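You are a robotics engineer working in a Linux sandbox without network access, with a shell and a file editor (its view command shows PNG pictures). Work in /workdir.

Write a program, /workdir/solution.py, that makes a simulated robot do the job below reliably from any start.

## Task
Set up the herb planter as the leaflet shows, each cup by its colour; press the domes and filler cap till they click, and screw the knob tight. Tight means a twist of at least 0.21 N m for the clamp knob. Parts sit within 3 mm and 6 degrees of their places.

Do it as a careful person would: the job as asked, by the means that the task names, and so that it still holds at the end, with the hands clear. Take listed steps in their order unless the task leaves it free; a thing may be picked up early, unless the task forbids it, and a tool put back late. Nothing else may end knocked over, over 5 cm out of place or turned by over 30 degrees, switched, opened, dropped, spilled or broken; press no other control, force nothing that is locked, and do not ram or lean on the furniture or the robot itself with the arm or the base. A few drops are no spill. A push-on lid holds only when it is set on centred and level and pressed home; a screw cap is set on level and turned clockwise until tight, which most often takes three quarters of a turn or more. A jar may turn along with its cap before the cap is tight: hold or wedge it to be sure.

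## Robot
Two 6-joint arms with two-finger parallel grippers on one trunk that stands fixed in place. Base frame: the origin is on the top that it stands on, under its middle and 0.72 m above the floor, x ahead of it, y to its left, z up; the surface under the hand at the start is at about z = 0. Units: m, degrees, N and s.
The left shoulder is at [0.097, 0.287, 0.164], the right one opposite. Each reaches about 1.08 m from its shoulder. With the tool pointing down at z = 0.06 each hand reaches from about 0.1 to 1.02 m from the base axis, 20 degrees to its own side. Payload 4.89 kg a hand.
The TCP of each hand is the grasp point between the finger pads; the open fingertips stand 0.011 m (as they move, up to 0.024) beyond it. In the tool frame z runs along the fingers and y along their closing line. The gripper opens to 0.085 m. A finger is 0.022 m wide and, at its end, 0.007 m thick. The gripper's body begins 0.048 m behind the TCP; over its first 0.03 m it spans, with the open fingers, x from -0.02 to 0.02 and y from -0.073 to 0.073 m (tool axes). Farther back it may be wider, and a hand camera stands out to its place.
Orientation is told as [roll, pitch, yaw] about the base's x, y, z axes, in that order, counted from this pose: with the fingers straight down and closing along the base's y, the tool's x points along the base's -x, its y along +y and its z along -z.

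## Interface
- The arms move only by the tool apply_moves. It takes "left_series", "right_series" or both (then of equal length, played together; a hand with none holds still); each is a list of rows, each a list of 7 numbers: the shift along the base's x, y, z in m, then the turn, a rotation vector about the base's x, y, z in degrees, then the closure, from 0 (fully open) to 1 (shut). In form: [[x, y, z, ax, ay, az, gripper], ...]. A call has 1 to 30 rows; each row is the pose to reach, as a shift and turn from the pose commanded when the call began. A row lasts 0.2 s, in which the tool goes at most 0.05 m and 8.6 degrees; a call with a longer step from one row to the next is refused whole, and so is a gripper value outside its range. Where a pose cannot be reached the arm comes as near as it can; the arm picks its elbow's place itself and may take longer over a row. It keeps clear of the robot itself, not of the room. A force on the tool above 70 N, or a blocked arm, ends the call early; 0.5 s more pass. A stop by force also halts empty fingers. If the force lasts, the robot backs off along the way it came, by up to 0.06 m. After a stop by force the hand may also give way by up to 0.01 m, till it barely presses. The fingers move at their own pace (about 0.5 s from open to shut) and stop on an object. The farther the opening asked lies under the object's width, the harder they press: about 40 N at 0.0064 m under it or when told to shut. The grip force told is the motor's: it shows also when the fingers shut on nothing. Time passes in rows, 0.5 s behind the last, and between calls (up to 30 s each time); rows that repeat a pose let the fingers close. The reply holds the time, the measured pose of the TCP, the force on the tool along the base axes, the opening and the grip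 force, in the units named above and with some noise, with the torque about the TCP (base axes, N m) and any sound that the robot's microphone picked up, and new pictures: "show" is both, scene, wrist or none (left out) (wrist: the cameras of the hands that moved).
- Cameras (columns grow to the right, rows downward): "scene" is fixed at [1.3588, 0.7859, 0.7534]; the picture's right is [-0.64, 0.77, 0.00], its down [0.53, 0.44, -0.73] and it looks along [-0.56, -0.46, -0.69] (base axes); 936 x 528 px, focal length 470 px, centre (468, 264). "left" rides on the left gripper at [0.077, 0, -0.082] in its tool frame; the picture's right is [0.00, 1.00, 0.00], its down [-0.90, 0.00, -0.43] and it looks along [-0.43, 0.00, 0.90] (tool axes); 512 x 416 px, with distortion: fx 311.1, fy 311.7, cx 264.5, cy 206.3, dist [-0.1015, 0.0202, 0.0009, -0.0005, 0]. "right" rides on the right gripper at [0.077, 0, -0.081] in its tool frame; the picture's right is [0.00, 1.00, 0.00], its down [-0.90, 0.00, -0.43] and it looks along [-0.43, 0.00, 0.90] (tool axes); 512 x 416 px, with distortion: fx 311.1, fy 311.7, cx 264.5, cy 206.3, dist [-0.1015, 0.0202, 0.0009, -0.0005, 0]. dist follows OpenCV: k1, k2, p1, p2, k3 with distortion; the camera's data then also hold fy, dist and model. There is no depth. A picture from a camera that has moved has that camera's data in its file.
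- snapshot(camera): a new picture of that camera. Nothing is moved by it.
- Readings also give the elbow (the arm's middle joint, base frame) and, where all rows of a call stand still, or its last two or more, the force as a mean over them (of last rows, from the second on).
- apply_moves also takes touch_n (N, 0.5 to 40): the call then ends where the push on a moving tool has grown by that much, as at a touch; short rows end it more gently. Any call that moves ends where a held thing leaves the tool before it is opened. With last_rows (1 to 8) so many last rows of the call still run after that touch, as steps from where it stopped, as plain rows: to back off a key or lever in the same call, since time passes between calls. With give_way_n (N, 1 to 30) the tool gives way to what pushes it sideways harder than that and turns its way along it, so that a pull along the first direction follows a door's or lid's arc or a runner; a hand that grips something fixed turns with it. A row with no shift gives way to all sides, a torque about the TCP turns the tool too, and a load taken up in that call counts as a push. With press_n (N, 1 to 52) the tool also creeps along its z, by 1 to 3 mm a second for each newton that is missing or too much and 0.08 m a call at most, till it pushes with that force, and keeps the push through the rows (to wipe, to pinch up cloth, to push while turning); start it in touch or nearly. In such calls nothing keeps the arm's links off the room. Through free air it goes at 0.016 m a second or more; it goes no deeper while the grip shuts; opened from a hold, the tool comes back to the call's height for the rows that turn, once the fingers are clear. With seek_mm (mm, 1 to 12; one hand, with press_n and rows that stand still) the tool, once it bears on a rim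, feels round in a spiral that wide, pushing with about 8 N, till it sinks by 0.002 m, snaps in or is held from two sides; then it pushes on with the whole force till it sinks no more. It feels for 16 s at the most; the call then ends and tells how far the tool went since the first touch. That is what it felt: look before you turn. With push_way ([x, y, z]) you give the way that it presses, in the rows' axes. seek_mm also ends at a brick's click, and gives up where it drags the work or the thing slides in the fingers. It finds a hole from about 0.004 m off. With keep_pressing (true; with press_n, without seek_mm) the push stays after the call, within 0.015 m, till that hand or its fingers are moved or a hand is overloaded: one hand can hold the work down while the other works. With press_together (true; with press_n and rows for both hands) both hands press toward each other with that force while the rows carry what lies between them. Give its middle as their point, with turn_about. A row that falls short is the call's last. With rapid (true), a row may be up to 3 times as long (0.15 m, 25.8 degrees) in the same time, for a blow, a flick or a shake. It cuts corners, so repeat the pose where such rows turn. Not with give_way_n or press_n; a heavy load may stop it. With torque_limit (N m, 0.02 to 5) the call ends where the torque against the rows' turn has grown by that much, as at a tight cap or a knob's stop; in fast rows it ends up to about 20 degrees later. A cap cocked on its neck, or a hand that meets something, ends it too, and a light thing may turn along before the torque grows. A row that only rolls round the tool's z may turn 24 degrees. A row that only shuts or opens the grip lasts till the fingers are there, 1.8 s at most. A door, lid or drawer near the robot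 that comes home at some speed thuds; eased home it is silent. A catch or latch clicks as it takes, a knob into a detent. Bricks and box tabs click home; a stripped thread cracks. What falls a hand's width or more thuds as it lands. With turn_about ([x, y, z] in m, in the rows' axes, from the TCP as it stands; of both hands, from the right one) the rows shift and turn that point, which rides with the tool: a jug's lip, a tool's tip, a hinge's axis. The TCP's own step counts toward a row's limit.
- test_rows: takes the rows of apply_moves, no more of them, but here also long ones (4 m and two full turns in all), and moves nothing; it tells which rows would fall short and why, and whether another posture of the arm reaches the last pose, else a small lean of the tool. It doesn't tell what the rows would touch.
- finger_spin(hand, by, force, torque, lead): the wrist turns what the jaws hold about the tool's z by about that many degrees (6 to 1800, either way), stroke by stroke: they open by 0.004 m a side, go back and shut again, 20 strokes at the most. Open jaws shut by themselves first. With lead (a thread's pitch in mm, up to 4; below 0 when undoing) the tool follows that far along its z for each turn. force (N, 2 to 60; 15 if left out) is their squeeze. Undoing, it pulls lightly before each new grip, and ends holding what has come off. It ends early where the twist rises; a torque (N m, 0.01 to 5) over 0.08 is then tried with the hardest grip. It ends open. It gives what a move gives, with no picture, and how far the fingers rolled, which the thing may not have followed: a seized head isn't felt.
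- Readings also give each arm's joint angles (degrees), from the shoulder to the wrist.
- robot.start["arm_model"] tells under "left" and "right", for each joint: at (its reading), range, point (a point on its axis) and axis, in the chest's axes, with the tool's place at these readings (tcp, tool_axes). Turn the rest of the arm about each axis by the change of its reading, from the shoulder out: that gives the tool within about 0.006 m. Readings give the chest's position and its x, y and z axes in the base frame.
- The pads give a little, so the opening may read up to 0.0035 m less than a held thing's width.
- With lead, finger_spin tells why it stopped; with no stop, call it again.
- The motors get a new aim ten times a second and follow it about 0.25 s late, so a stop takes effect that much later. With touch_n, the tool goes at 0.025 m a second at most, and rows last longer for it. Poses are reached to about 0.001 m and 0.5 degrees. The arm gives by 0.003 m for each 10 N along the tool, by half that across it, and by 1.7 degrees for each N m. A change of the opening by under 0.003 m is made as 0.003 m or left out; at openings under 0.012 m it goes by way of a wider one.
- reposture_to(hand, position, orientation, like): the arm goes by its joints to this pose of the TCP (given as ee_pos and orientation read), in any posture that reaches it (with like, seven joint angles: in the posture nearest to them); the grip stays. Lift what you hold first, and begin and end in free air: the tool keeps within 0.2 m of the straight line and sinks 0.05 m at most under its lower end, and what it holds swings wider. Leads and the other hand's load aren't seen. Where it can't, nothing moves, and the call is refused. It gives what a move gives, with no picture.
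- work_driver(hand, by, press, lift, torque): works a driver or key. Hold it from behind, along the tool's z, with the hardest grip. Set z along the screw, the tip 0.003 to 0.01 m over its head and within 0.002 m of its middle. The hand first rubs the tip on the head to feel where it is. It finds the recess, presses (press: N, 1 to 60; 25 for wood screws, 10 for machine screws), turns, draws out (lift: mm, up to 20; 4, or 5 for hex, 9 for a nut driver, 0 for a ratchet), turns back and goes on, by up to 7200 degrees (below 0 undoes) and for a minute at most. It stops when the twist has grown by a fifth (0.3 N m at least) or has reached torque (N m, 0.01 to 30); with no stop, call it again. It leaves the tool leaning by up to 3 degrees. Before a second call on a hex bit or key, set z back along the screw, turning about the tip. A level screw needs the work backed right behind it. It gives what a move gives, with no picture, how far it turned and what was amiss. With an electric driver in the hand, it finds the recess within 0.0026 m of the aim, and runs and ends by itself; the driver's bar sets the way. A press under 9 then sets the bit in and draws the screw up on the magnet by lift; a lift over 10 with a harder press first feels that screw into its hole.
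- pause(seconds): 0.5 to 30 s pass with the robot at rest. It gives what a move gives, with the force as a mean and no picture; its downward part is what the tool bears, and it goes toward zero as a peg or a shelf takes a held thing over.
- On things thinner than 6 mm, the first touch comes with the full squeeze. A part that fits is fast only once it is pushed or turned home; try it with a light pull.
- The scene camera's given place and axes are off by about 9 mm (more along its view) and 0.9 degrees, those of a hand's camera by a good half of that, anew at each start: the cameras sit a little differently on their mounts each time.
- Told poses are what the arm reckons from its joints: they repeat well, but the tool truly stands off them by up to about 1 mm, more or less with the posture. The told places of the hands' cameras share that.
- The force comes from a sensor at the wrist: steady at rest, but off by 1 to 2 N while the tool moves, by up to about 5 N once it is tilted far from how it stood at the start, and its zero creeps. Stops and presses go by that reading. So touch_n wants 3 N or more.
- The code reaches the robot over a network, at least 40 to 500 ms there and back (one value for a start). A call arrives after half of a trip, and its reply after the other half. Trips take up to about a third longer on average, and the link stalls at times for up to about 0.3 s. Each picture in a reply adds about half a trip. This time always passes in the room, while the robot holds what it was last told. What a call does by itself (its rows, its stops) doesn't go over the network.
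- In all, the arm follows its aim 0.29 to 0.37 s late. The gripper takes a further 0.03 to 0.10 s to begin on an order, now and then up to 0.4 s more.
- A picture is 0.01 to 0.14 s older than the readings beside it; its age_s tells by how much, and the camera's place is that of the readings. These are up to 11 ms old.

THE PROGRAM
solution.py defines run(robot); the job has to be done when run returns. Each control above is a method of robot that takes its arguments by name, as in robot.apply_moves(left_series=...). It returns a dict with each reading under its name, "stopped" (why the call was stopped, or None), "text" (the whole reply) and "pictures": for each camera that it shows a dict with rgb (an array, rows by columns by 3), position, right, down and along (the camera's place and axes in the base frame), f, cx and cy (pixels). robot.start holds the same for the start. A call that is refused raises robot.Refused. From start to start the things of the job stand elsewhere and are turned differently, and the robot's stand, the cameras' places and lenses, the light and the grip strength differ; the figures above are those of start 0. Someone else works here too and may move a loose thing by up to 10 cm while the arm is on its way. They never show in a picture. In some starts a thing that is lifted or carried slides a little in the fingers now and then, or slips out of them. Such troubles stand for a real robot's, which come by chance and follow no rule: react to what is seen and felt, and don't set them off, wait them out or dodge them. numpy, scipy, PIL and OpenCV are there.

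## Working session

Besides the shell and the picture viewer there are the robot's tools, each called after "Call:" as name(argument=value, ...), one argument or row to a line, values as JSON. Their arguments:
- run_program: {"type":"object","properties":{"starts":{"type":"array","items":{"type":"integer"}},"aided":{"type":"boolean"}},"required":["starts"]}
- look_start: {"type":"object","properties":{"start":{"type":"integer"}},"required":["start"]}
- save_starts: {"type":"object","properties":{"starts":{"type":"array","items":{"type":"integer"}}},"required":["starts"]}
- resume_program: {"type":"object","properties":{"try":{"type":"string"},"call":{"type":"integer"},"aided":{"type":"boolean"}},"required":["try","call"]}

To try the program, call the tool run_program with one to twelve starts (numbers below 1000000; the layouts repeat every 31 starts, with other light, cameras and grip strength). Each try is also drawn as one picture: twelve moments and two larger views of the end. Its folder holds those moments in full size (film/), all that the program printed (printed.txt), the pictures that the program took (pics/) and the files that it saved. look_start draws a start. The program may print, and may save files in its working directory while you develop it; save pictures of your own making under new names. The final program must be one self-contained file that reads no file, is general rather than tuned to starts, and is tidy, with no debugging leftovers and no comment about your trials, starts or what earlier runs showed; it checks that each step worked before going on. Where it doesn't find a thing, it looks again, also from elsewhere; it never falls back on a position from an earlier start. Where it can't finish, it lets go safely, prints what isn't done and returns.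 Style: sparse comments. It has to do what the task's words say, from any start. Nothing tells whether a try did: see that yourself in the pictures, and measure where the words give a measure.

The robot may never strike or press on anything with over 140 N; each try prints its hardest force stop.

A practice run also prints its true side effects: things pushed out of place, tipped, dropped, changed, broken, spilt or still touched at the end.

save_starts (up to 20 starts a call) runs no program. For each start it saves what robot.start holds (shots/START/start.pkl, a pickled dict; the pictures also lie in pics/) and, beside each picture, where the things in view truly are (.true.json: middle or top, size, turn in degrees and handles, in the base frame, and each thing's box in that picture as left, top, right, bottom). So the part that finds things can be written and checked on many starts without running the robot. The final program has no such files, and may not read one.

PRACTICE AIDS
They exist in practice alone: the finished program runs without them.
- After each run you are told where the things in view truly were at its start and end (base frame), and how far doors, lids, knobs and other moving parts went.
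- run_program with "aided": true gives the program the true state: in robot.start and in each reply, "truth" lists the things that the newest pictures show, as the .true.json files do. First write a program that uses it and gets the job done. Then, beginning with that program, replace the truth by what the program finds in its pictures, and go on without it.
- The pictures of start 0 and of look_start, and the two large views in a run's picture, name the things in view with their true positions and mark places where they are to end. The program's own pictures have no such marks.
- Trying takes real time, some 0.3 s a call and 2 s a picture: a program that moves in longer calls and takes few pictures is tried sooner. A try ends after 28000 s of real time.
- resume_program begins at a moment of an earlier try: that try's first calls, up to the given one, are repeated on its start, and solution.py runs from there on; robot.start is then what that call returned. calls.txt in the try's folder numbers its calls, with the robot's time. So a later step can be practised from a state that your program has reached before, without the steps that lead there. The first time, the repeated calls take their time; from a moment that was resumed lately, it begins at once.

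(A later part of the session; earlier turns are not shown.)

```bash
cd /workdir && cat src/i_job.py
```

```text
# ---------------------------------------------------------------- the job

CUP_LEVEL = DECK_THICK - 40.3
SEATS = [Seat("pump", "tank", at(*PUMP_SEAT), 11, peek=(0, 0, 80)),
         Seat("deck", "tank", at(0, 0, DECK_SEAT), 6, peek=(0, 0, 120)),
         *[Seat(colour, "deck", at(*hole, CUP_LEVEL), 40.3, 16, 4) for colour, hole in CUP_HOLES.items()],
         *[Seat("pellet", colour, at(0, 0, 6.5), 50, 46, 12) for colour in CUP_HOLES],
         *[Seat("dome", colour, at(0, 0, 49.5), 20, push=40) for colour in CUP_HOLES],
         Seat("stick", "deck", at(*STICK_HOLE, DECK_THICK - 49.7), 49.7, 53, 8),
         Seat("cap", "deck", at(*FILLER_HOLE, DECK_THICK - 9.6), 9.6, push=40),
         Seat("post", "tank", at(*SOCKET), 56), Seat("lamp", "post", at(0, 0, 170), 30, peek=(0, -45, 20)),
         Seat("knob", "post", at(0, 0, 188), 12)]
# Bearing and radius from the shoulder, the hand's spin and its outward lean.
SURVEY = [(10, 0.58, 0, 0), (33, 0.72, 0, 0), (12, 0.76, 55, 0), (28, 0.82, 150, -25), (8, 0.86, 155, -25),
          (4, 0.70, 160, 15), (-14, 0.76, 105, 0), (-18, 0.58, 150, 20), (-45, 0.62, 120, 0), (-72, 0.45, 60, -10),
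          (-52, 0.38, -20, -15), (-26, 0.50, 0, -15), (-12, 0.58, -70, -10), (-2, 0.78, -10, 0)]
TOUCH = 5


class Mishap(Exception):
    """A step went wrong in a way that another try may mend."""


class NoWay(Mishap):
    """The arm finds no free way to do a step."""


class Job:
    def __init__(self, robot):
        self.robot, self.hand = robot, Hand(robot, "left")
        self.world = World(self.hand.arm.base)
        self.planner = Planner(self.world, self.hand.arm)
        self.mount = self.grey = self.leaflet_place = None
        self.held = self.grip = None

    # ------------------------------------------------------------ moving

    @property
    def span(self):
        return self.grip.width if self.held else self.hand.aperture

    def move(self, poses, touch=None, **options):
        """Plays poses; tells whether a touch ended them, and raises if anything else did."""
        stopped = self.hand.follow(poses, **options, **({"touch_n": touch} if touch else {}))
        if stopped: note("stopped", stopped[:110] if "as much as was asked" not in stopped else "touch")  # dev
        if self.held and self.hand.width < 0.55 * self.grip.width:
            thing, self.held = self.held[0], None
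            thing.pose = self.hand.pose @ Pose(-thing.shape.middle)
            thing.score = 0
            raise Mishap(f"the {thing.name} slipped out")
        if stopped and not (touch and "as much as was asked" in stopped):
            raise Mishap("the hand was stopped")
        return bool(stopped)

    def line(self, goal, step=0.02, rest=0, **options):
        return self.move(between(self.hand.pose, goal, step) + [goal] * rest, **options)

    def settle(self, goal, point=(0, 0, 0), within=0.4 * MM):
        """Corrects the pose till a point that rides with the tool is where it should be."""
        for _ in range(4):
            self.line(goal, rest=1)
            here = self.hand.pose
            if spread(here(point), goal(point)) < within and np.linalg.norm(turn_of(here.R @ goal.R.T)) < 0.5:
                break

    def travel(self, goal):
        start, width = self.hand.pose, self.span
        poses = self.planner.path(start, goal, width, self.held)
        for bearing, radius in ((0, 0.7), (-15, 0.65), (-35, 0.55), (10, 0.7)):
            if poses is None:
                via = Pose(self.world.base * [1, 1, 0] + about_z(bearing) @ [radius, 0, 0.34], DOWN)
                via.R = about_z(bearing + wrap(start.toward(goal, 0.5).yaw - 180 - bearing).clip(-150, 150)) @ DOWN
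                legs = [self.planner.path(a, b, width, self.held) for a, b in ((start, via), (via, goal))]
                poses = legs[0] + legs[1] if all(legs) else None
                note("via", bearing, poses is not None)  # dev
        if poses is None:
            raise NoWay()
        self.move(poses + [goal])

    # ------------------------------------------------------------ looking

    def picture(self):
        view = View(self.robot.snapshot(camera="left")["pictures"]["left"], self.mount, self.grey)
        view.cover(fingers(self.hand.width).silhouette(view, self.hand.pose), 4)
        if self.held:
            self.check_hold(view)
            view.cover(self.held[0].shape.silhouette(view, self.held[0].pose), 3)
        return view

    def look(self):
        view = self.picture()
        self.world.hide_leaflet(view)
        return view

    def go_to_see(self, point, distance, views=(), near=None, eyes=()):
        eyes = [view.pose.p for view in views] + list(eyes)
        near = self.hand.joints if near is None else near
        for share in (1, 1.2, 0.85, 1.45):
            pose = self.planner.viewpoint(point, share * distance, self.span, near, eyes, self.held)
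            if pose:
                return self.travel(pose)
        raise NoWay()

    def look_round(self, point, distance, count):
        views = []
        for _ in range(count):
            self.go_to_see(point, distance, views)
            views.append(self.look())
        return views

    def survey_poses(self):
        for bearing, radius, spin, lean in SURVEY:
            place = about_z(bearing) @ [radius, 0, 0.34 if radius < 0.7 else 0.31]
            yield Pose(self.world.base * [1, 1, 0] + place, about_z(bearing + spin) @ turn([0, -lean, 0]) @ DOWN)

    def survey(self):
        """Clears the right arm away, looks over the whole table, calibrates the camera and finds everything."""
        hand, right, world = self.hand, Hand(self.robot, "right"), self.world
        self.line(Pose([*hand.pose.p[:2], 0.36], hand.pose.R), 0.04)
        raised = right.pose.shifted(0.05 * Z)
        right.follow(between(right.pose, raised) + between(raised, Pose(right.arm.base + [0.29, 0.02, 0.24], DOWN)))
        shots = []
        for goal in self.survey_poses():
            ends = hand.joints, hand.arm.inverse(goal.p, goal.R)[0]
            p, R, _, _ = hand.arm.forward(np.linspace(*ends, int(len(between(hand.pose, goal)) * 1.15) + 2))
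            self.move([Pose(*pose) for pose in zip(p[1:], R[1:])] + [goal])
            shots.append((self.robot.snapshot(camera="left")["pictures"]["left"], hand.pose))

        def seen():
            views = [View(picture, self.mount, self.grey) for picture, _ in shots]
            for view, (_, pose) in zip(views, shots):
                view.cover(fingers(FULL_OPENING).silhouette(view, pose), 4 if self.mount else 30)
            return views

        self.mount = calibrate(seen())
        self.grey = table_grey(seen())
        views = seen()
        world.map_table(views)
        world.complete(views, ["tank", "tray"])
        correction = Pose(world.height_error(views) * CAMERA.R[2])
        self.mount = self.mount @ correction
        for view in views:
            view.pose = view.pose @ correction
        world.things = [world.refine(thing.kind, thing.pose, views, [thing]) for thing in world.things]
        world.complete(views, KINDS)
        note("mount", self.mount.p / MM, [(t.name, round(float(t.score), 2)) for t in world.things if t.score < 0.5], len(world.things))  # dev

    def look_for(self, name, around=None):
        """Searches for a missing thing: first about a place, then over the whole table."""
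        world, kind, views = self.world, KINDS[name], []
        if around is not None:
            point = with_height(around[:2], world.ground(around[:2]))
            views = self.look_round(point, 0.4, 3)
            found = name == "post" and world.post_in_holder(views) or world.search(kind, views, point, 0.3)
            note("look_for", name, [(t.middle, t.score) for t in found])  # dev
            if found and found[0].score > 0.42:
                world.things += found
                return
        for goal in self.survey_poses():
            if self.planner.room(goal.p, goal.R, self.hand.aperture) > 0.01:
                self.travel(goal)
                views.append(self.look())
        self.check_large(views, with_height(world.centre, 0), 1)
        for thing in [t for t in world.things if t.kind.grips and not t.home]:
            if not world.track(thing, views):
                world.things.remove(thing)
        world.complete(views, KINDS)

    def check_large(self, views, point, radius):
        """Follows the planter and the post, should they have been moved."""
        for thing in [self.world.anchor()] + [t for t in self.world.all("post") if not t.home]:
            if thing and thing.shape.distance(thing.pose.local(point)) < radius and self.world.well_seen(thing, views):
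                self.world.track(thing, views)

    def check_around(self, point):
        """Finds anew whatever lies about a place."""
        views = self.look_round(point, 0.36, 3)
        self.check_large(views, point, 0.25)
        for thing in self.world.things:
            loose = thing.kind.grips and not thing.home and not (self.held and thing is self.held[0])
            if loose and spread(thing.middle, point) < 0.18 and self.world.well_seen(thing, views):
                self.world.track(thing, views)

    # ------------------------------------------------------------ picking up

    def choose(self, seat):
        """The loose part of this kind that is nearest to the arm."""
        loose = [thing for thing in self.world.all(seat.part) if not thing.home]
        for thing in loose:
            if thing.score == 0:
                self.world.things.remove(thing)
                self.look_for(thing.name, thing.middle)
                return self.choose(seat)
        if not loose:
            self.look_for(seat.part)
            loose = [thing for thing in self.world.all(seat.part) if not thing.home]
        if not loose or not self.world.one(seat.host):
            raise Mishap(f"the {seat.part} or the {seat.host} isn't to be seen")
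        return min(loose, key=lambda thing: spread(thing.middle, self.world.base) + thing.failures)

    def sight(self, thing, views):
        """Takes another picture of a thing and fits it anew; returns the pictures that still hold."""
        before, views = thing.middle, views[-2:] + [self.look()]
        if not self.world.track(thing, views):
            thing.score = 0
            raise Mishap(f"the {thing.name} is gone")
        note("sight", thing.name, (thing.middle - before) / MM, f"tilt {thing.pose.tilt:.0f} score {thing.score:.2f}")  # dev
        return views if np.linalg.norm(thing.middle - before) < 0.012 else views[-1:]

    def pick(self, thing, seat):
        hand, planner = self.hand, self.planner
        grip = planner.grip(thing, seat, hand.joints)
        hover = grip and grip.tool @ Pose(-HOVER * Z)
        hand.aim_at(FULL_OPENING)
        hint = {"near": hand.arm.inverse(hover.p, hover.R)[0], "eyes": [hover(CAMERA.p)]} if grip else {}
        self.go_to_see(thing.middle, 0.3, **hint)
        views = self.sight(thing, [])
        self.check_large(views, thing.middle, 0.2)
        for _ in range(4):
            if not planner.can_do(thing, seat):
                raise NoWay()
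            grip = planner.grip(thing, seat, hand.joints)
            hover = grip.tool @ Pose(-HOVER * Z)
            if len(views) > 1 and np.linalg.norm(hover.p - hand.pose.p) < 0.03 and len(between(hand.pose, hover)) < 5:
                break
            hand.aim_at(max(grip.opening, 0.06))
            self.travel(hover)
            views = self.sight(thing, views)
        else:
            raise Mishap(f"the {thing.name} can't be made out")
        hand.aim_at(grip.opening)
        self.settle(hover, within=0.8 * MM)
        if self.line(grip.tool, 0.01, touch=TOUCH):
            if np.linalg.norm(hand.pose.p - grip.tool.p) > 0.004:
                self.line(hover, 0.012)
                thing.missed.append(grip.tool.R)
                self.check_around(thing.middle)
                raise Mishap(f"something is in the way of the {thing.name}")
        if np.linalg.norm(hand.pose.p - grip.tool.p) > 0.0012:
            self.line(grip.tool, rest=1, touch=TOUCH)
        hand.open_to(0)
        note("grip", thing.name, f"tilt {angle_between(grip.tool.axis, -Z):.0f} direct {grip.direct} w {hand.width / MM:.1f}/{grip.width / MM:.1f}", (hand.pose.p - grip.tool.p) / MM, hand.read("force"))  # dev
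        if not -0.006 < hand.width - grip.width < 0.004:
            thing.missed.append(grip.tool.R)
            raise Mishap(f"the {thing.name} isn't gripped well")
        self.grip, self.held = grip, (thing, grip.tool.inv @ thing.kind.plain(thing.pose))
        slid = hand.pose.local(grip.tool.p) * [1, 0, 1]
        self.held = thing, Pose(slid) @ self.held[1]
        self.line(hand.pose.shifted(LIFT * Z), 0.012)

    def check_hold(self, view):
        """Measures how the held thing sits in the fingers, where it may have slid or swung."""
        (thing, hold), tool = self.held, self.hand.pose
        pivot, kind, shape = tool(self.grip.tool.local(self.grip.point)), thing.kind, thing.shape
        if shape.clear:
            shape = shape.squeezed(hold.R[1], (1 + self.hand.width / self.grip.width) / 2)

        def fitted(swing, slide, slack=(4, 1, 4, 1, 9, 0.5), reaches=(20, 14, 9, 6, 4, 3, 2)):
            start = Pose(pivot + slide * tool.axis, turn(swing * tool.R[:, 1])) @ Pose(-pivot) @ tool @ hold
            pose, score = fit([view], shape, start, slack, reaches, kind.edge_tint, axes=tool.R, pivot=pivot)
            if not swing and not slide: note("hold", thing.name, ((tool.inv @ pose).p - hold.p) / MM, turn_of((tool.inv @ pose).R @ hold.R.T), f"{score:.2f}")  # dev
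            return Thing(kind, pose, score)

        best, other = fitted(0, 0, (0.8, 0.5, 0.8, 0.4, 1.5, 0.5), (6, 4, 3, 2, 2)), fitted(0, 0)
        best = other if other.score > best.score + 0.07 else best
        if best.score < 0.4:
            other = max((fitted(swing, slide) for swing in (0, 20, -20, 45, -45, 70, -70, 100, -100)
                         for slide in (0, 0.01, -0.01)), key=lambda f: f.score)
            note("hold search", thing.name, ((tool.inv @ other.pose).p - hold.p) / MM, turn_of((tool.inv @ other.pose).R @ hold.R.T), f"{other.score:.2f}")  # dev
            best = other if other.score > max(best.score + 0.17, 0.45) else best
        thing.pose, self.held = best.pose, (thing, tool.inv @ best.pose)

    # ------------------------------------------------------------ putting down

    def release(self):
        thing, hold = self.held
        thing.pose, self.held = self.hand.pose @ hold, None
        self.hand.open_to(self.grip.width + 0.009)
        here = self.hand.pose
        ways = [0.06 * unit(Z - share * here.axis) for share in (9, 1, 0)]
        rooms = [self.planner.room(here.p + way, here.R, self.hand.aperture)[0] for way in ways]
        self.line(here.shifted(ways[int(np.argmax(np.minimum(rooms, 0.002)))]), 0.012)

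    def set_aside(self, seat):
        """Sets the held thing down where it can be taken better."""
        thing, hold = self.held
        tool = self.planner.resting_place(thing, hold, self.grip.width, self.hand.pose, seat)
        if tool is None:
            raise NoWay()
        self.travel(tool.shifted(0.04 * Z))
        self.picture()
        if angle_between(self.held[1].axis, hold.axis) > 12:
            raise Mishap(f"the {thing.name} has swung in the fingers")
        goal, here = tool @ hold, self.hand.pose
        R = align(thing.pose.axis, goal.axis) @ here.R
        tool = Pose(goal.p - R @ self.held[1].p, R)
        self.line(tool.shifted(0.03 * Z))
        self.line(tool.shifted(-0.012 * Z), 0.005, touch=TOUCH - 1)
        note("aside", thing.name, goal.p / MM, f"tilt {goal.tilt:.0f} tool {angle_between(tool.axis, -Z):.0f}", (self.hand.pose.p - tool.p) / MM)  # dev
        self.release()

    def aimed(self, seat):
        """The tool pose nearest to the present one that has the held part on its seat."""
        (thing, hold), goal = self.held, self.planner.goal(seat)
        now = self.hand.pose @ hold
        if thing.kind.period:
            R = max((goal.R @ spin for spin in thing.kind.spins), key=lambda R: np.trace(R.T @ now.R))
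        else:
            R = align(now.axis, goal.axis) @ now.R
        return Pose(goal.p, R) @ hold.inv

    def height_left(self, seat):
        return (self.hand.pose @ self.held[1]).p[2] - self.planner.goal(seat).p[2]

    def aim(self, seat):
        """Fits the held part and what takes it in one picture; tells whether that is where it was."""
        thing, hold = self.held
        found = self.world.fix_host(self.world.one(seat.host), [self.picture()])
        if angle_between(self.held[1].axis, hold.axis) > 8 or np.linalg.norm(self.held[1].p - hold.p) > 0.008:
            self.grip.direct = angle_between(self.held[1].axis, -Z) < seat.pitch + 10
            raise Mishap(f"the {thing.name} has slid in the fingers")
        return found

    def insert(self, seat):
        thing, hold = self.held
        tool = self.planner.placing(thing, hold, self.grip.width, seat, self.hand.joints, -0.002)
        if tool is None:
            return self.set_aside(seat)
        self.travel(tool.shifted(seat.depth * Z + self.planner.goal(seat).R @ seat.peek))
        if not self.aim(seat):
            self.back_off()
            self.world.track(self.world.anchor(), self.look_round(self.world.anchor().middle, 0.42, 2))
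            raise Mishap("the planter isn't where it was")
        self.line(self.aimed(seat).shifted((seat.depth + 0.022) * Z))
        self.line(self.aimed(seat).shifted((seat.depth + 0.007) * Z), 0.005, rest=1, touch=TOUCH)
        self.aim(seat)
        tool = self.aimed(seat)
        self.settle(tool.shifted((seat.depth + 0.004) * Z), self.held[1].p)
        tool.p[:2] = self.hand.pose.p[:2]
        self.line(Pose(tool.p - 0.005 * Z, self.hand.pose.R), 0.005, touch=TOUCH)
        note("down", thing.name, f"left {self.height_left(seat) / MM:.1f}", ((self.hand.pose @ self.held[1]).p - self.planner.goal(seat).p)[:2] / MM, self.hand.read("force"))  # dev
        if thing.name == "knob":
            self.screw(seat)
        elif seat.push:
            self.click(seat)
        elif self.height_left(seat) > seat.drop + 0.003:
            self.move([self.hand.pose] * 3, press_n=10, seek_mm=4, push_way=[0, 0, -1])
            note("seek", f"left {self.height_left(seat) / MM:.1f}", ((self.hand.pose @ self.held[1]).p - self.planner.goal(seat).p)[:2] / MM, self.hand.said)  # dev
            if self.height_left(seat) > seat.drop + 0.003:
                raise Mishap(f"the {thing.name} doesn't go in")
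        self.release()
        self.confirm(thing, seat)

    def click(self, seat):
        for force in (0.7 * seat.push, seat.push, 50):
            self.move([self.hand.pose] * 8, press_n=force, push_way=[0, 0, -1])
            note("press", force, f"left {self.height_left(seat) / MM:.1f}", self.hand.said, self.hand.read("force"))  # dev
            if "snap" in self.hand.said or "click" in self.hand.said:
                return
        raise Mishap(f"the {seat.part} doesn't click")

    def screw(self, seat):
        for _ in range(4):
            self.hand.call("finger_spin", hand="left", by=1080, force=20, torque=0.3, lead=1.0)
            note("spin", f"left {self.height_left(seat) / MM:.1f}", self.hand.reading["stopped"], "|", self.hand.said, self.hand.width, [k for k in self.hand.reading if not k.startswith(("left", "right", "chest"))])  # dev
            if self.hand.reading["stopped"]:
                break

    def confirm(self, thing, seat):
        """Checks in a picture that a part has stayed on its seat."""
        goal, view = self.planner.goal(seat), self.picture()
        R = max((goal.R @ spin for spin in thing.kind.spins), key=lambda R: np.trace(R.T @ thing.pose.R))
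        thing.pose = Pose(goal.p, R)
        pose, score = self.world.refit(thing, [view], [1.5, 1.5, 1.5, 2, 2, 2 * bool(thing.kind.period)])
        note("confirm", thing.name, (pose(thing.shape.middle) - thing.middle) / MM, f"tilt {pose.tilt:.1f} yaw {wrap(pose.yaw - thing.pose.yaw):.1f} {score:.2f}")  # dev
        thing.home = True
        if thing.name == "deck":
            thing.kind = SEATED_DECK

    # ------------------------------------------------------------ the leaflet

    def shift_leaflet(self, leaflet, goal):
        """Pinches the leaflet's top edge and carries it, just off the table, to a pose."""
        hand, planner = self.hand, self.planner

        def room(pose, grip):
            tool, kept, leaflet.pose = pose @ grip, leaflet.pose, pose
            gap = planner.room_along(tool.p, tool.R, [0 * Z, -HOVER * tool.axis], 0.035, [leaflet])[0]
            leaflet.pose = kept
            return gap

        grip = max(planner.leaflet_grips(), key=lambda g: min(room(leaflet.pose, g), room(goal, g)))
        if min(room(leaflet.pose, grip), room(goal, grip)) < 0:
            raise Mishap("the leaflet is out of reach")
        self.see_leaflet(leaflet)
        hand.aim_at(0.035)
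        self.travel(leaflet.pose @ grip @ Pose(-HOVER * Z))
        if self.line(leaflet.pose @ grip, 0.01, touch=3):
            raise Mishap("the leaflet isn't where it was seen")
        hand.open_to(0)
        note("leaflet grip", hand.width, hand.read("force"), hand.read("moment"))  # dev
        if hand.width > 0.001:
            motion = goal @ leaflet.pose.inv
            start = hand.pose
            end, up = motion @ start, 0.006 * Z
            self.move(between(start, start.shifted(up)) + between(start.shifted(up), end.shifted(up), 0.008))
            note("leaflet carried", hand.width, hand.read("force"), hand.read("moment"))  # dev
            self.line(end, rest=1)
            leaflet.pose = goal
        hand.open_to(0.035)
        self.line(hand.pose @ Pose(-HOVER * Z), 0.012)
        self.see_leaflet(leaflet)

    def see_leaflet(self, leaflet):
        views = []
        self.hand.aim_at(FULL_OPENING)
        for _ in range(2):
            self.go_to_see(leaflet.pose([0, 0.03, 0.14]), 0.38, views)
            views.append(self.picture())
        before = leaflet.pose  # dev
        found = self.world.track(leaflet, views)
        note("leaflet", found, (leaflet.pose.p - before.p) / MM, leaflet.pose.yaw - before.yaw, leaflet.score)  # dev

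    def make_way(self, seat):
        """Moves the leaflet as little as lets the arm reach the parts that it bars."""
        world, planner, leaflet = self.world, self.planner, self.world.one("leaflet")
        if leaflet is None:
            return
        start = leaflet.pose
        seats = {s.part: s for s in SEATS[SEATS.index(seat):][::-1] if s.host != "post"}
        jobs = [(t, seats[t.name]) for t in world.things if t.name in seats and not t.home]
        barred = [job for job in jobs if not planner.can_do(*job)]
        leaflet.pose = start.shifted(Z)
        barred = [job for job in barred if planner.can_do(*job)]
        best = (-1, None)
        for way in [far * unit(d) for far in (0.02, 0.05, 0.08, 0.11, 0.14, 0.18) for d in (Y, Y + X, Y - X)]:
            leaflet.pose, goal = start @ Pose(way), start @ Pose(way + 0.02 * unit(way))
            if planner.leaflet_fits(leaflet, goal):
                freed = sum(planner.can_do(*job) for job in barred)
                best = max(best, (freed, goal), key=lambda b: b[0])
                if freed == len(barred):
                    break
        leaflet.pose = start
        note("make_way", [t.name for t, _ in barred], best[0], best[1] and start.local(best[1].p))  # dev
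        if best[1]:
            self.leaflet_place = self.leaflet_place or start
            self.shift_leaflet(leaflet, best[1])

    def restore_leaflet(self):
        leaflet = self.world.one("leaflet")
        for _ in range(3):
            if not self.leaflet_place or spread(leaflet.middle, self.leaflet_place(LEAFLET.middle)) < 0.012:
                return
            goals = [self.leaflet_place.toward(leaflet.pose, share) for share in np.arange(0, 1, 0.05)]
            goal = next((pose for pose in goals if self.planner.leaflet_fits(leaflet, pose)), None)
            if goal:
                self.shift_leaflet(leaflet, goal)

    # ------------------------------------------------------------ the steps

    def back_off(self):
        """Lifts the hand out of whatever it has met."""
        if not self.held and self.hand.closure == 1:
            self.hand.open_to(min(self.hand.width + 0.016, FULL_OPENING))
        here = self.hand.pose
        ways = [0.05 * Z, -0.05 * here.axis] if self.held else [-0.05 * here.axis, 0.05 * Z]
        for way in ways:
            if not np.isnan(self.hand.arm.inverse(here.p + way, here.R)).any():
                return self.line(here.shifted(way), 0.012)

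    def do(self, seat):
        """Brings one part home; tells whether that worked."""
        before, failures, thing = sum(thing.home for thing in self.world.things), 0, None
        for _ in range(10):
            try:
                if not self.held:
                    thing = self.choose(seat)
                    self.pick(thing, seat)
                if self.grip.direct and failures < 3:
                    self.insert(seat)
                else:
                    self.set_aside(seat)
                    failures = 0
            except Mishap as mishap:
                note("MISHAP", type(mishap).__name__, mishap)  # dev
                failures += bool(self.held)
                if thing:
                    thing.failures += 1
                try:
                    self.back_off()
                    if isinstance(mishap, NoWay) and not self.held:
                        self.make_way(seat)
                except Mishap as other:
                    note("MISHAP2", type(other).__name__, other)  # dev
            if sum(thing.home for thing in self.world.things) > before:
                return True
        return False

    def finish(self, seat):
        """Lets go of anything that is still held, puts the leaflet back and lifts the hand clear."""
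        for _ in range(3):
            try:
                if self.held:
                    self.set_aside(seat)
                self.restore_leaflet()
                return self.travel(Pose([*self.world.base[:2] + [0.45, -0.1], 0.38], DOWN))
            except Mishap as mishap:
                note("MISHAP3", type(mishap).__name__, mishap)  # dev


def run(robot):
    job = Job(robot)
    job.survey()
    left = list(SEATS)
    while left and job.do(left[0]):
        left.pop(0)
    job.finish(left and left[0])
    print("Not done: " + ", ".join(seat.part for seat in left) if left else "Done.")
```

```bash
cd /workdir && cat src/a_geo.py src/b_shape.py src/c_parts.py
```

```text
"""Assembles the herb planter: pump, deck, cups, pellets, domes, stick, cap, post, lamp, knob."""
import heapq
import itertools

import cv2
import numpy as np
from scipy import ndimage
from scipy.optimize import linprog
from scipy.spatial import ConvexHull
from scipy.spatial.transform import Rotation

MM = 0.001
X, Y, Z = np.eye(3)
DOWN = np.diag([-1.0, 1.0, -1.0])

# Hue and its half-width, then the ranges of saturation and log brightness, all relative to the table's grey.
TINTS = {"blue": (-133, 20, 0.14, 9, -9, 9), "purple": (-80, 28, 0.11, 9, -9, 9), "yellow": (47, 16, 0.28, 9, -9, 9),
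         "orange": (16, 10, 0.32, 9, -9, 9), "red": (0, 8, 0.2, 9, -1.3, 9), "teal": (180, 22, 0.1, 9, -9, 9),
         "lime": (120, 22, 0.17, 9, -1.1, 9), "green": (115, 36, 0.05, 0.21, -9, 9),
         "brown": (19, 10, 0.11, 0.33, -9, -0.25), "wood": (33, 13, 0.11, 0.28, -0.8, 9)}


# ---------------------------------------------------------------- geometry

def unit(v):
    v = np.asarray(v, float)
    return v / (np.linalg.norm(v) + 1e-12)


def turn(vector):
    return Rotation.from_rotvec(vector, degrees=True).as_matrix()


def turn_of(matrix):
    return Rotation.from_matrix(matrix).as_rotvec(degrees=True)


def about_z(degrees):
    return turn([0, 0, degrees])


def angle_between(a, b):
    return np.degrees(np.arccos(np.clip(unit(a) @ unit(b), -1, 1)))


def align(a, b):
    """The shortest rotation that takes direction a to b."""
    axis = np.cross(a, b)
    if np.linalg.norm(axis) < 1e-9:
        axis = np.cross(a, [0.36, 0.48, 0.8])
    return turn(unit(axis) * angle_between(a, b))


def heading(v):
    return np.degrees(np.arctan2(v[1], v[0]))


def wrap(degrees, period=360):
    return (degrees + period / 2) % period - period / 2


def spread(a, b):
    return np.linalg.norm((np.asarray(a) - b)[..., :2], axis=-1)


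class Pose:
    def __init__(self, p=(0, 0, 0), R=np.eye(3)):
        self.p, self.R = np.array(p, float), np.array(R, float)

    def __matmul__(self, other):
        return Pose(self.R @ other.p + self.p, self.R @ other.R)

    def __call__(self, points):
        return np.asarray(points, float) @ self.R.T + self.p

    def local(self, points):
        return (np.asarray(points, float) - self.p) @ self.R

    def shifted(self, d):
        return Pose(self.p + d, self.R)

    def nudged(self, step):
        return self @ Pose(step[:3], Rotation.from_rotvec(step[3:]).as_matrix())

    def toward(self, other, t):
        return Pose(self.p + t * (other.p - self.p), turn(t * turn_of(other.R @ self.R.T)) @ self.R)

    @property
    def inv(self):
        return Pose(-self.R.T @ self.p, self.R.T)

    @property
    def axis(self):
        return self.R[:, 2]

    @property
    def yaw(self):
        return heading(self.R[:, 0])

    @property
    def tilt(self):
        return angle_between(self.axis, Z)


class View:
    """A picture with its camera; `mount` corrects the camera's told pose, `grey` is the table's colour."""

    def __init__(self, picture, mount=None, grey=None):
        u, _, vt = np.linalg.svd(np.array([picture["right"], picture["down"], picture["along"]], float).T)
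        self.told = Pose(picture["position"], u @ vt)
        self.pose, self.grey, self.tints = self.told @ (mount or Pose()), grey, {}
        self.focal = np.array([picture["f"], picture.get("fy", picture["f"])], float)
        self.centre = np.array([picture["cx"], picture["cy"]], float)
        self.dist = np.array(picture.get("dist", np.zeros(5)), float)
        self.rgb = np.ascontiguousarray(np.asarray(picture["rgb"], np.uint8)[..., :3])
        self.smooth = cv2.GaussianBlur(self.rgb.astype(np.float32), (0, 0), 0.6)
        self.clear = np.pad(np.ones(np.array(self.rgb.shape[:2]) - 4, np.uint8), 2)

    def cover(self, mask, margin):
        self.clear[cv2.dilate(mask.astype(np.uint8), np.ones((2 * margin + 1,) * 2)) > 0] = 0

    def tint(self, name):
        """How well each pixel has the named colour, from 0 to 255."""
        if not self.tints:
            self.tints = tints(self.smooth, self.grey)
        return self.tints[name]

    def excess(self, name, inside, outside):
        """How much more of a colour some pixels have than others, from -1 to 1; glass is cooler or brighter."""
        def more(tint):
            return sample(self.tint(tint), inside) / 255 - sample(self.tint(tint), outside) / 255

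        return np.clip(10 * np.maximum(more("cool"), more("light")), -1, 1) if name == "glass" else more(name)

    def shows(self, points):
        return (sample(self.clear, self.project(points)) > 0) & (self.pose.local(points)[..., 2] > 0.03)

    def pixels(self, local):
        depth = np.maximum(local[..., 2], 1e-3)
        x, y = local[..., 0] / depth, local[..., 1] / depth
        k1, k2, p1, p2, k3 = self.dist
        r = np.minimum(x * x + y * y, 3.0)
        gain = 1 + r * (k1 + r * (k2 + r * k3))
        uv = np.stack([x * gain + 2 * p1 * x * y + p2 * (r + 2 * x * x),
                       y * gain + p1 * (r + 2 * y * y) + 2 * p2 * x * y], -1)
        return np.clip(uv * self.focal + self.centre, -3000, 3000)

    def project(self, points):
        return self.pixels(self.pose.local(points))

    def rays(self, uv):
        uv = np.asarray(uv, float)
        matrix = np.diag([*self.focal, 1.0])
        matrix[:2, 2] = self.centre
        flat = cv2.undistortPointsIter(uv.reshape(-1, 1, 2), matrix, self.dist, None, None, (3, 20, 1e-7))
        flat = flat.reshape(-1, 2)
        return (np.c_[flat, np.ones(len(flat))] @ self.pose.R.T).reshape(uv.shape[:-1] + (3,))


def sample(image, uv):
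    flat = np.asarray(uv, np.float32).reshape(-1, 2)
    n = len(flat)
    grid = np.zeros((n // 1024 + 1, 1024, 2), np.float32)
    grid.reshape(-1, 2)[:n] = flat
    out = cv2.remap(image, grid, None, cv2.INTER_LINEAR, borderValue=0)
    return out.reshape((-1,) + image.shape[2:])[:n].reshape(np.shape(uv)[:-1] + image.shape[2:])


def band(values, low, high, soft):
    return np.clip(np.minimum(values - low, high - values) / soft + 0.5, 0, 1)


def tints(rgb, grey):
    r, g, b = np.moveaxis((rgb + 4) / np.float32(grey), -1, 0)
    total = r + g + b
    x, y = (r - (g + b) / 2) / total, 0.866 * (g - b) / total
    hue, strength, light = np.degrees(np.arctan2(y, x)), np.hypot(x, y), np.log(total / 3)
    maps = {name: band(np.abs(wrap(hue - middle)), -99, half, 0.6 * half) * band(strength, low, high, 0.3 * low + 0.02)
            * band(light, dim, bright, 0.25) for name, (middle, half, low, high, dim, bright) in TINTS.items()}
    maps["table"] = band(strength, -1, 0.035, 0.02) * band(light, -0.55, 0.35, 0.2)
    maps["black"] = band(strength, -1, 0.12, 0.05) * band(light, -9, -0.5, 0.3)
    maps["white"] = band(strength, -1, 0.09, 0.04) * band(light, 0.3, 9, 0.2)
    maps["metal"] = band(strength, -1, 0.14, 0.05) * band(x, 0.02, 1, 0.02) * band(light, -0.3, 9, 0.3)
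    maps["glass"] = band(strength, -1, 0.09, 0.04) * band(y, -0.03, 0.032, 0.015) * np.maximum(
        band(x - 0.03 * light, -1, -0.02, 0.02) * band(light, -0.15, 9, 0.2), 0.8 * band(light, 0.25, 9, 0.25))
    maps["cool"], maps["light"] = np.clip((0.24 - x) / 0.4, 0, 1), np.clip(light / 4 + 0.6, 0, 1)
    maps["brown"] *= band(light + 0.07 * (hue - 21), -9, -0.3, 0.3)
    return {name: np.uint8(255 * m) for name, m in maps.items()}


# ---------------------------------------------------------------- shapes (mm)

def rectangle(x0, x1, y0, y1, z):
    return np.array([[x0, y0, z], [x1, y0, z], [x1, y1, z], [x0, y1, z]], float) * MM


def circle(radius, z, x=0.0, y=0.0, n=36):
    a = np.arange(n) * 2 * np.pi / n
    return np.c_[x + radius * np.cos(a), y + radius * np.sin(a), np.full(n, z)] * MM


def box(x0, x1, y0, y1, z0, z1):
    return [rectangle(x0, x1, y0, y1, z0), rectangle(x0, x1, y0, y1, z1)]


def rounded(x0, x1, y0, y1, z0, z1, r):
    rings = []
    for z, out in ((z0, 0.02), (z0 + 0.3 * r, 0.7), (z0 + r, 1), (z1 - r, 1), (z1 - 0.3 * r, 0.7), (z1, 0.02)):
        a = np.radians(np.add.outer([180, 270, 0, 90], [0, 45, 90]).ravel())
        centres = np.repeat(rectangle(x0 + r, x1 - r, y0 + r, y1 - r, z), 3, 0)
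        rings.append(centres + np.c_[np.cos(a), np.sin(a), 0 * a] * r * out * MM)
    return rings


def square(half, z0, z1, x=0.0, y=0.0):
    return box(x - half, x + half, y - half, y + half, z0, z1)


def lathe(*profile, x=0.0, y=0.0):
    return [circle(radius, z, x, y) for radius, z in profile]


class Shape:
    """Convex solids, each a stack of rings, plus marks: outlines on upward faces, or seen through a clear shape."""

    def __init__(self, solids, marks=(), step=3.0, mouth=None, clear=False):
        self.solids, self.marks, self.mouth, self.clear, self.planes, edges = solids, marks, mouth, clear, [], []
        for rings in solids:
            walls = []
            for low, high in zip(rings, rings[1:]):
                n = np.cross(np.roll(low, -1, 0) - low, high - low)
                walls.append(n / np.linalg.norm(n, axis=1, keepdims=True))
                edges += zip(low, high, walls[-1], np.roll(walls[-1], 1, 0))
            faces = [np.tile(-Z, (len(rings[0]), 1))] + walls + [np.tile(Z, (len(rings[0]), 1))]
            for ring, below, above in zip(rings, faces, faces[1:]):
                edges += zip(ring, np.roll(ring, -1, 0), below, above)
            normals = np.vstack(walls + [-Z, Z])
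            self.planes.append((normals, (np.vstack(rings) @ normals.T).max(0)))
        solid_edges = len(edges)
        for ring in marks:
            edges += [(a, b, Z, Z) for a, b in zip(ring, np.roll(ring, -1, 0))]
        start, end, first, second = map(np.array, zip(*edges))
        counts = self.counts(np.linalg.norm(end - start, axis=1) / (step * MM))
        owner = np.repeat(np.arange(len(edges)), counts)
        along = np.concatenate([(np.arange(c) + 0.5) / c for c in counts])
        self.tangents = (end - start)[owner]
        self.points = start[owner] + self.tangents * along[:, None]
        self.tangents /= np.linalg.norm(self.tangents, axis=1, keepdims=True)
        self.first, self.second = first[owner], second[owner]
        self.sharp = (np.sum(self.first * self.second, 1) < 0.5) | (owner >= solid_edges)
        self.outward = (self.first + self.second)[owner < solid_edges]
        self.outward /= np.linalg.norm(self.outward, axis=1, keepdims=True)
        self.corners = np.vstack([np.vstack(rings) for rings in solids])
        self.middle = (self.corners.min(0) + self.corners.max(0)) / 2
        self.centre = np.average([np.vstack(rings).mean(0) for rings in solids], 0,
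                                 [ConvexHull(np.vstack(rings)).volume for rings in solids])
        self.outline = self.points[np.random.default_rng(0).permutation(len(self.points))[:70]]
        self.size = np.ptp(self.corners, axis=0).max()
        self.radius = np.linalg.norm(self.corners - self.middle, axis=1).max()

    @staticmethod
    def counts(lengths):
        return np.maximum(1, np.round(lengths)).astype(int)

    def squeezed(self, line, share):
        squeeze = np.eye(3) - (1 - share) * np.outer(line, line)
        return Shape([[ring @ squeeze for ring in rings] for rings in self.solids],
                     [ring @ squeeze for ring in self.marks], clear=self.clear)

    def distance(self, points):
        """How far points lie outside the solids (a lower bound; negative inside)."""
        return np.min([(points @ normals.T - offsets).max(-1) for normals, offsets in self.planes], 0)

    def probes(self, depth, count=110):
        """Points a little inside and a little outside the edges."""
        edge = self.points[:len(self.outward)]
        inside, outside = edge - depth * self.outward, edge + 1.6 * depth * self.outward
        outside = outside[self.distance(outside) > 0.5 * depth]
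        return [p[np.random.default_rng(0).permutation(len(p))[:count]] for p in (inside, outside)]

    def crossings(self, points, eye):
        """Whether the line of sight meets the shape before, and behind, each point."""
        d = eye - points
        d /= np.linalg.norm(d, axis=1, keepdims=True)
        before, behind = np.zeros((2, len(points)), bool)
        for normals, offsets in self.planes:
            rate = d @ normals.T
            rate[np.abs(rate) < 1e-9] = 1e-9
            t = (offsets - 0.25 * MM - points @ normals.T) / rate
            enter, leave = np.where(rate < 0, t, -9).max(1), np.where(rate > 0, t, 9).min(1)
            before |= leave > np.maximum(enter, 0)
            behind |= leave > enter
        return before, behind

    def visible(self, eye):
        """Indices of the edge points seen from eye, and which of them lie on the outline."""
        d = eye - self.points
        a, b = np.sum(d * self.first, 1) > 0, np.sum(d * self.second, 1) > 0
        index = np.flatnonzero((a ^ b) | (a & b & self.sharp))
        hidden, backed = self.crossings(self.points[index], eye)
        if self.mouth is not None:
            limit, points = np.array(self.mouth) * MM, self.points[index]
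            through = points + d[index] * ((limit[2] - points[:, 2]) / d[index, 2])[:, None]
            hidden &= ~((np.abs(points) < limit).all(1) & (np.abs(through) < limit)[:, :2].all(1))
        index, outline = index[~hidden], ((a ^ b)[index] & ~backed)[~hidden]
        if self.clear:
            behind = np.arange(len(self.outward), len(self.points))
            behind = behind[np.sum(d[behind] * np.cross(self.tangents[behind], Z), 1) * d[behind, 2] < 0]
            return np.r_[index, behind], np.r_[outline, behind < 0]
        return index, outline

    def silhouette(self, view, pose, scale=1.0, origin=(0, 0), size=None):
        mask = np.zeros(size or view.clear.shape, np.uint8)
        for rings in self.solids:
            uv = (view.project(pose(np.vstack(rings))) - origin) * scale
            cv2.fillConvexPoly(mask, cv2.convexHull(np.round(uv * 16).astype(np.int32)), 1, shift=4)
        return mask > 0


# ---------------------------------------------------------------- the kit (mm; origin under each part)

PUMP_SEAT = (-28, 18, 5)
SOCKET, POST_HOLDER = (0, 87, 4), (88, -26.5, 8)
DECK_SEAT, DECK_THICK = 72, 4
STICK_HOLE, FILLER_HOLE = (-34, -44), (34, -38)
CUP_HOLES = {"blue": (-88, 32), "orange": (88, 32), "yellow": (88, -32), "purple": (-88, -32)}


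def bracket(side):
    outline = [(11.7, 20.1), (26.1, 20.1), (26.1, -20.1), (11.7, -20.1),
               (11.7, -16.4), (22.4, -16.4), (22.4, 16.4), (11.7, 16.4)]
    return np.array([[PUMP_SEAT[0] + side * x, PUMP_SEAT[1] + y, 14.5] for x, y in outline]) * MM


def walls(thick, top):
    return [box(-130, 130, 70 - thick, 70, 0, top), box(-130, 130, -70, thick - 70, 0, top),
            box(130 - thick, 130, -70, 70, 0, top), box(-130, thick - 130, -70, 70, 0, top)]


TANK = Shape([rounded(-130, 130, -70, 70, 0.3, 82, 4.4), box(-17, 17, 69, 104, 0, 60)],
             [rectangle(-10, 10, 77, 97, 60), bracket(-1), bracket(1)], mouth=(120, 60, 78))
DECK = Shape([box(-125.2, 125.2, -65.2, 65.2, 1.5, 4), box(-6, 6, -20, 30, 4, 28.3)],
             [circle(16.8, 4, *at) for at in CUP_HOLES.values()]
             + [circle(4.2, 4, *STICK_HOLE, n=16), circle(10.5, 4, *FILLER_HOLE, n=24)])
LAMP = Shape([box(-99, 99, -109.5, -63, 0.6, 18), box(-12, 12, -63, -17, 0.6, 17.6), square(17, 0.6, 17.6)],
             [rectangle(-7, 7, -7, 7, 17.6)])
POST = Shape([square(10, 0, 170), square(7, 170, 185), lathe((3.4, 185), (3.4, 200))])
PUMP = Shape([rounded(-22, 22, -16, 16, 0, 34, 3.2), lathe((5.7, 34), (5.7, 58))], [circle(3.8, 58, n=12)], 2)
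CUP = Shape([lathe((13, 0), (16.5, 40.3)), lathe((22, 40.3), (22, 49.5)), lathe((17.8, 49.5), (17.8, 56.4))],
            [circle(14.1, 56.4)])
PELLET = Shape([lathe((10.2, 0), (12.8, 61.8))], [circle(3.5, 61.8, n=12)], 2)
DOME = Shape([lathe((21.5, 0), (21.5, 24.5), (19.8, 29.9), (15.6, 33.8), (10.6, 35.3))], [circle(19.4, 0)], clear=True)
STICK = Shape([lathe((2.6, 0), (4, 4), (4, 49.7)), lathe((8.7, 49.7), (8.7, 65.7), (7.7, 66.7))], step=2)
CAP = Shape([lathe((7.9, 0), (9.6, 9.6)), lathe((13.8, 9.6), (13.8, 23), (12.5, 24.2))], step=2)
KNOB = Shape([lathe((14.4, 0), (14.4, 17.7), (12.1, 20))], step=2)
TRAY = Shape([box(-135, 135, -150, 150, 0, 8), box(-125, 125, -58, -18, 8, 24), square(15, 8, 38, 33, 112)],
             [circle(11.4, 24, x, -38, n=16) for x in (-99, -33, 33, 99)], step=5)
STAND = Shape([box(-135, 135, -150, 150, 0, 8), square(20, 8, 38, *POST_HOLDER[:2])], step=5)
LEAFLET = Shape([[rectangle(-211, 211, 0, 3, 0), rectangle(-211, 211, 140, 143, 267.5)], box(-211, 211, 3, 190, 0, 3)],
                step=7)
TANK_WALLS = Shape(walls(8, 72) + walls(3.8, 81) + [box(-130, 130, -70, 70, 0, 4), box(-17, 17, 69, 104, 0, 60),
                                                    box(-54, -2, -2, 38, 4, 14.4)], step=50)


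def at(x, y, z):
    return Pose(np.array([x, y, z]) * MM)


class Kind:
    """A sort of thing.

    rests: the tilts it can lie in, the usual one first; period: its symmetry in degrees (0: round);
    grips: (point, width, bite, closing line or None for any across its axis), in mm;
    floor: the height at which it stands, if it always stands level."""

    def __init__(self, name, shape, tint, rests=(0,), period=0, count=1, grips=(), doubt=0.03, floor=None):
        self.name, self.shape, self.tint, self.period, self.count = name, shape, tint, period, count
        self.grips, self.doubt, self.body = grips, doubt, TANK_WALLS if shape is TANK else shape
        self.rests = [turn(rest if np.ndim(rest) else [0, rest, 0]) for rest in rests]
        self.spins = [about_z(spin) for spin in range(0, 360, period or 15)]
        self.floor, self.level, self.edge_tint = floor, floor is not None, None if tint == "metal" else tint

    def lying(self, R, x, y, ground):
        """The pose in which the thing, turned by R, rests with its middle over x, y."""
        middle = R @ self.shape.middle
        return Pose([x - middle[0], y - middle[1], ground - (self.shape.corners @ R[2]).min()], R)

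    def plain(self, pose):
        """The same pose with a round thing rolled so that its y is level."""
        return pose if self.period else Pose(pose.p, about_z(heading(pose.axis)) @ turn([0, pose.tilt, 0]))

    def nearest_rest(self, pose):
        """The number of the resting attitude that is nearest to a pose, and that attitude."""
        R = self.plain(pose).R
        ups = [(k, R @ spin @ rest[2]) for k, rest in enumerate(self.rests) for spin in self.spins]
        k, up = max(ups, key=lambda u: u[1][2])
        return k, align(up, Z) @ R


KINDS = {kind.name: kind for kind in [
    Kind("leaflet", LEAFLET, "white", period=360, floor=0), Kind("tank", TANK, "green", period=360, floor=0),
    Kind("tray", TRAY, "wood", period=360, floor=0), Kind("stand", STAND, "wood", period=360, floor=0),
    Kind("deck", DECK, "white", period=360, grips=[((0, 0, 18), 12, 10, X)]),
    Kind("lamp", LAMP, "black", period=360, grips=[((0, -47, 9.5), 24, 6, X)]),
    Kind("post", POST, "metal", (0, 90), 90, grips=[((0, 0, 152), 20, 12, X), ((0, 0, 152), 20, 12, Y)]),
    *[Kind(colour, CUP, colour, (0, 77.5, 180), grips=[((0, 0, 46), 44, 4, None), ((0, 0, 28), 56.4, 6, Z)])
      for colour in CUP_HOLES],
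    Kind("stick", STICK, "red", (84, 0, 180), grips=[((0, 0, 58), 17.4, 6, None), ((0, 0, 30), 8, 3, None)], doubt=0),
    Kind("cap", CAP, "teal", (0, 90, 180), grips=[((0, 0, 17.5), 27.6, 6, None), ((0, 0, 12), 24.2, 6, Z)]),
    Kind("knob", KNOB, "lime", (0, 90, 180), grips=[((0, 0, 11), 28.8, 7, None), ((0, 0, 10), 20, 6, Z)], doubt=0.1),
    Kind("pump", PUMP, "black", (0, 90, (90, 0, 0)), 180, grips=[((0, 0, 24), 44, 9, X), ((0, 0, 24), 32, 9, Y)]),
    Kind("pellet", PELLET, "brown", (0, 87.6, 180), count=4, grips=[((0, 0, 56), 25.2, 5, None)], doubt=0.06),
    Kind("dome", DOME, "glass", (0, 90, 180), count=4, grips=[((0, 0, 15), 42.8, 10, None)], doubt=0.12)]}
SEATED_DECK = Kind("deck", DECK, "white", period=360, floor=(DECK_SEAT + 1.5) * MM)
```

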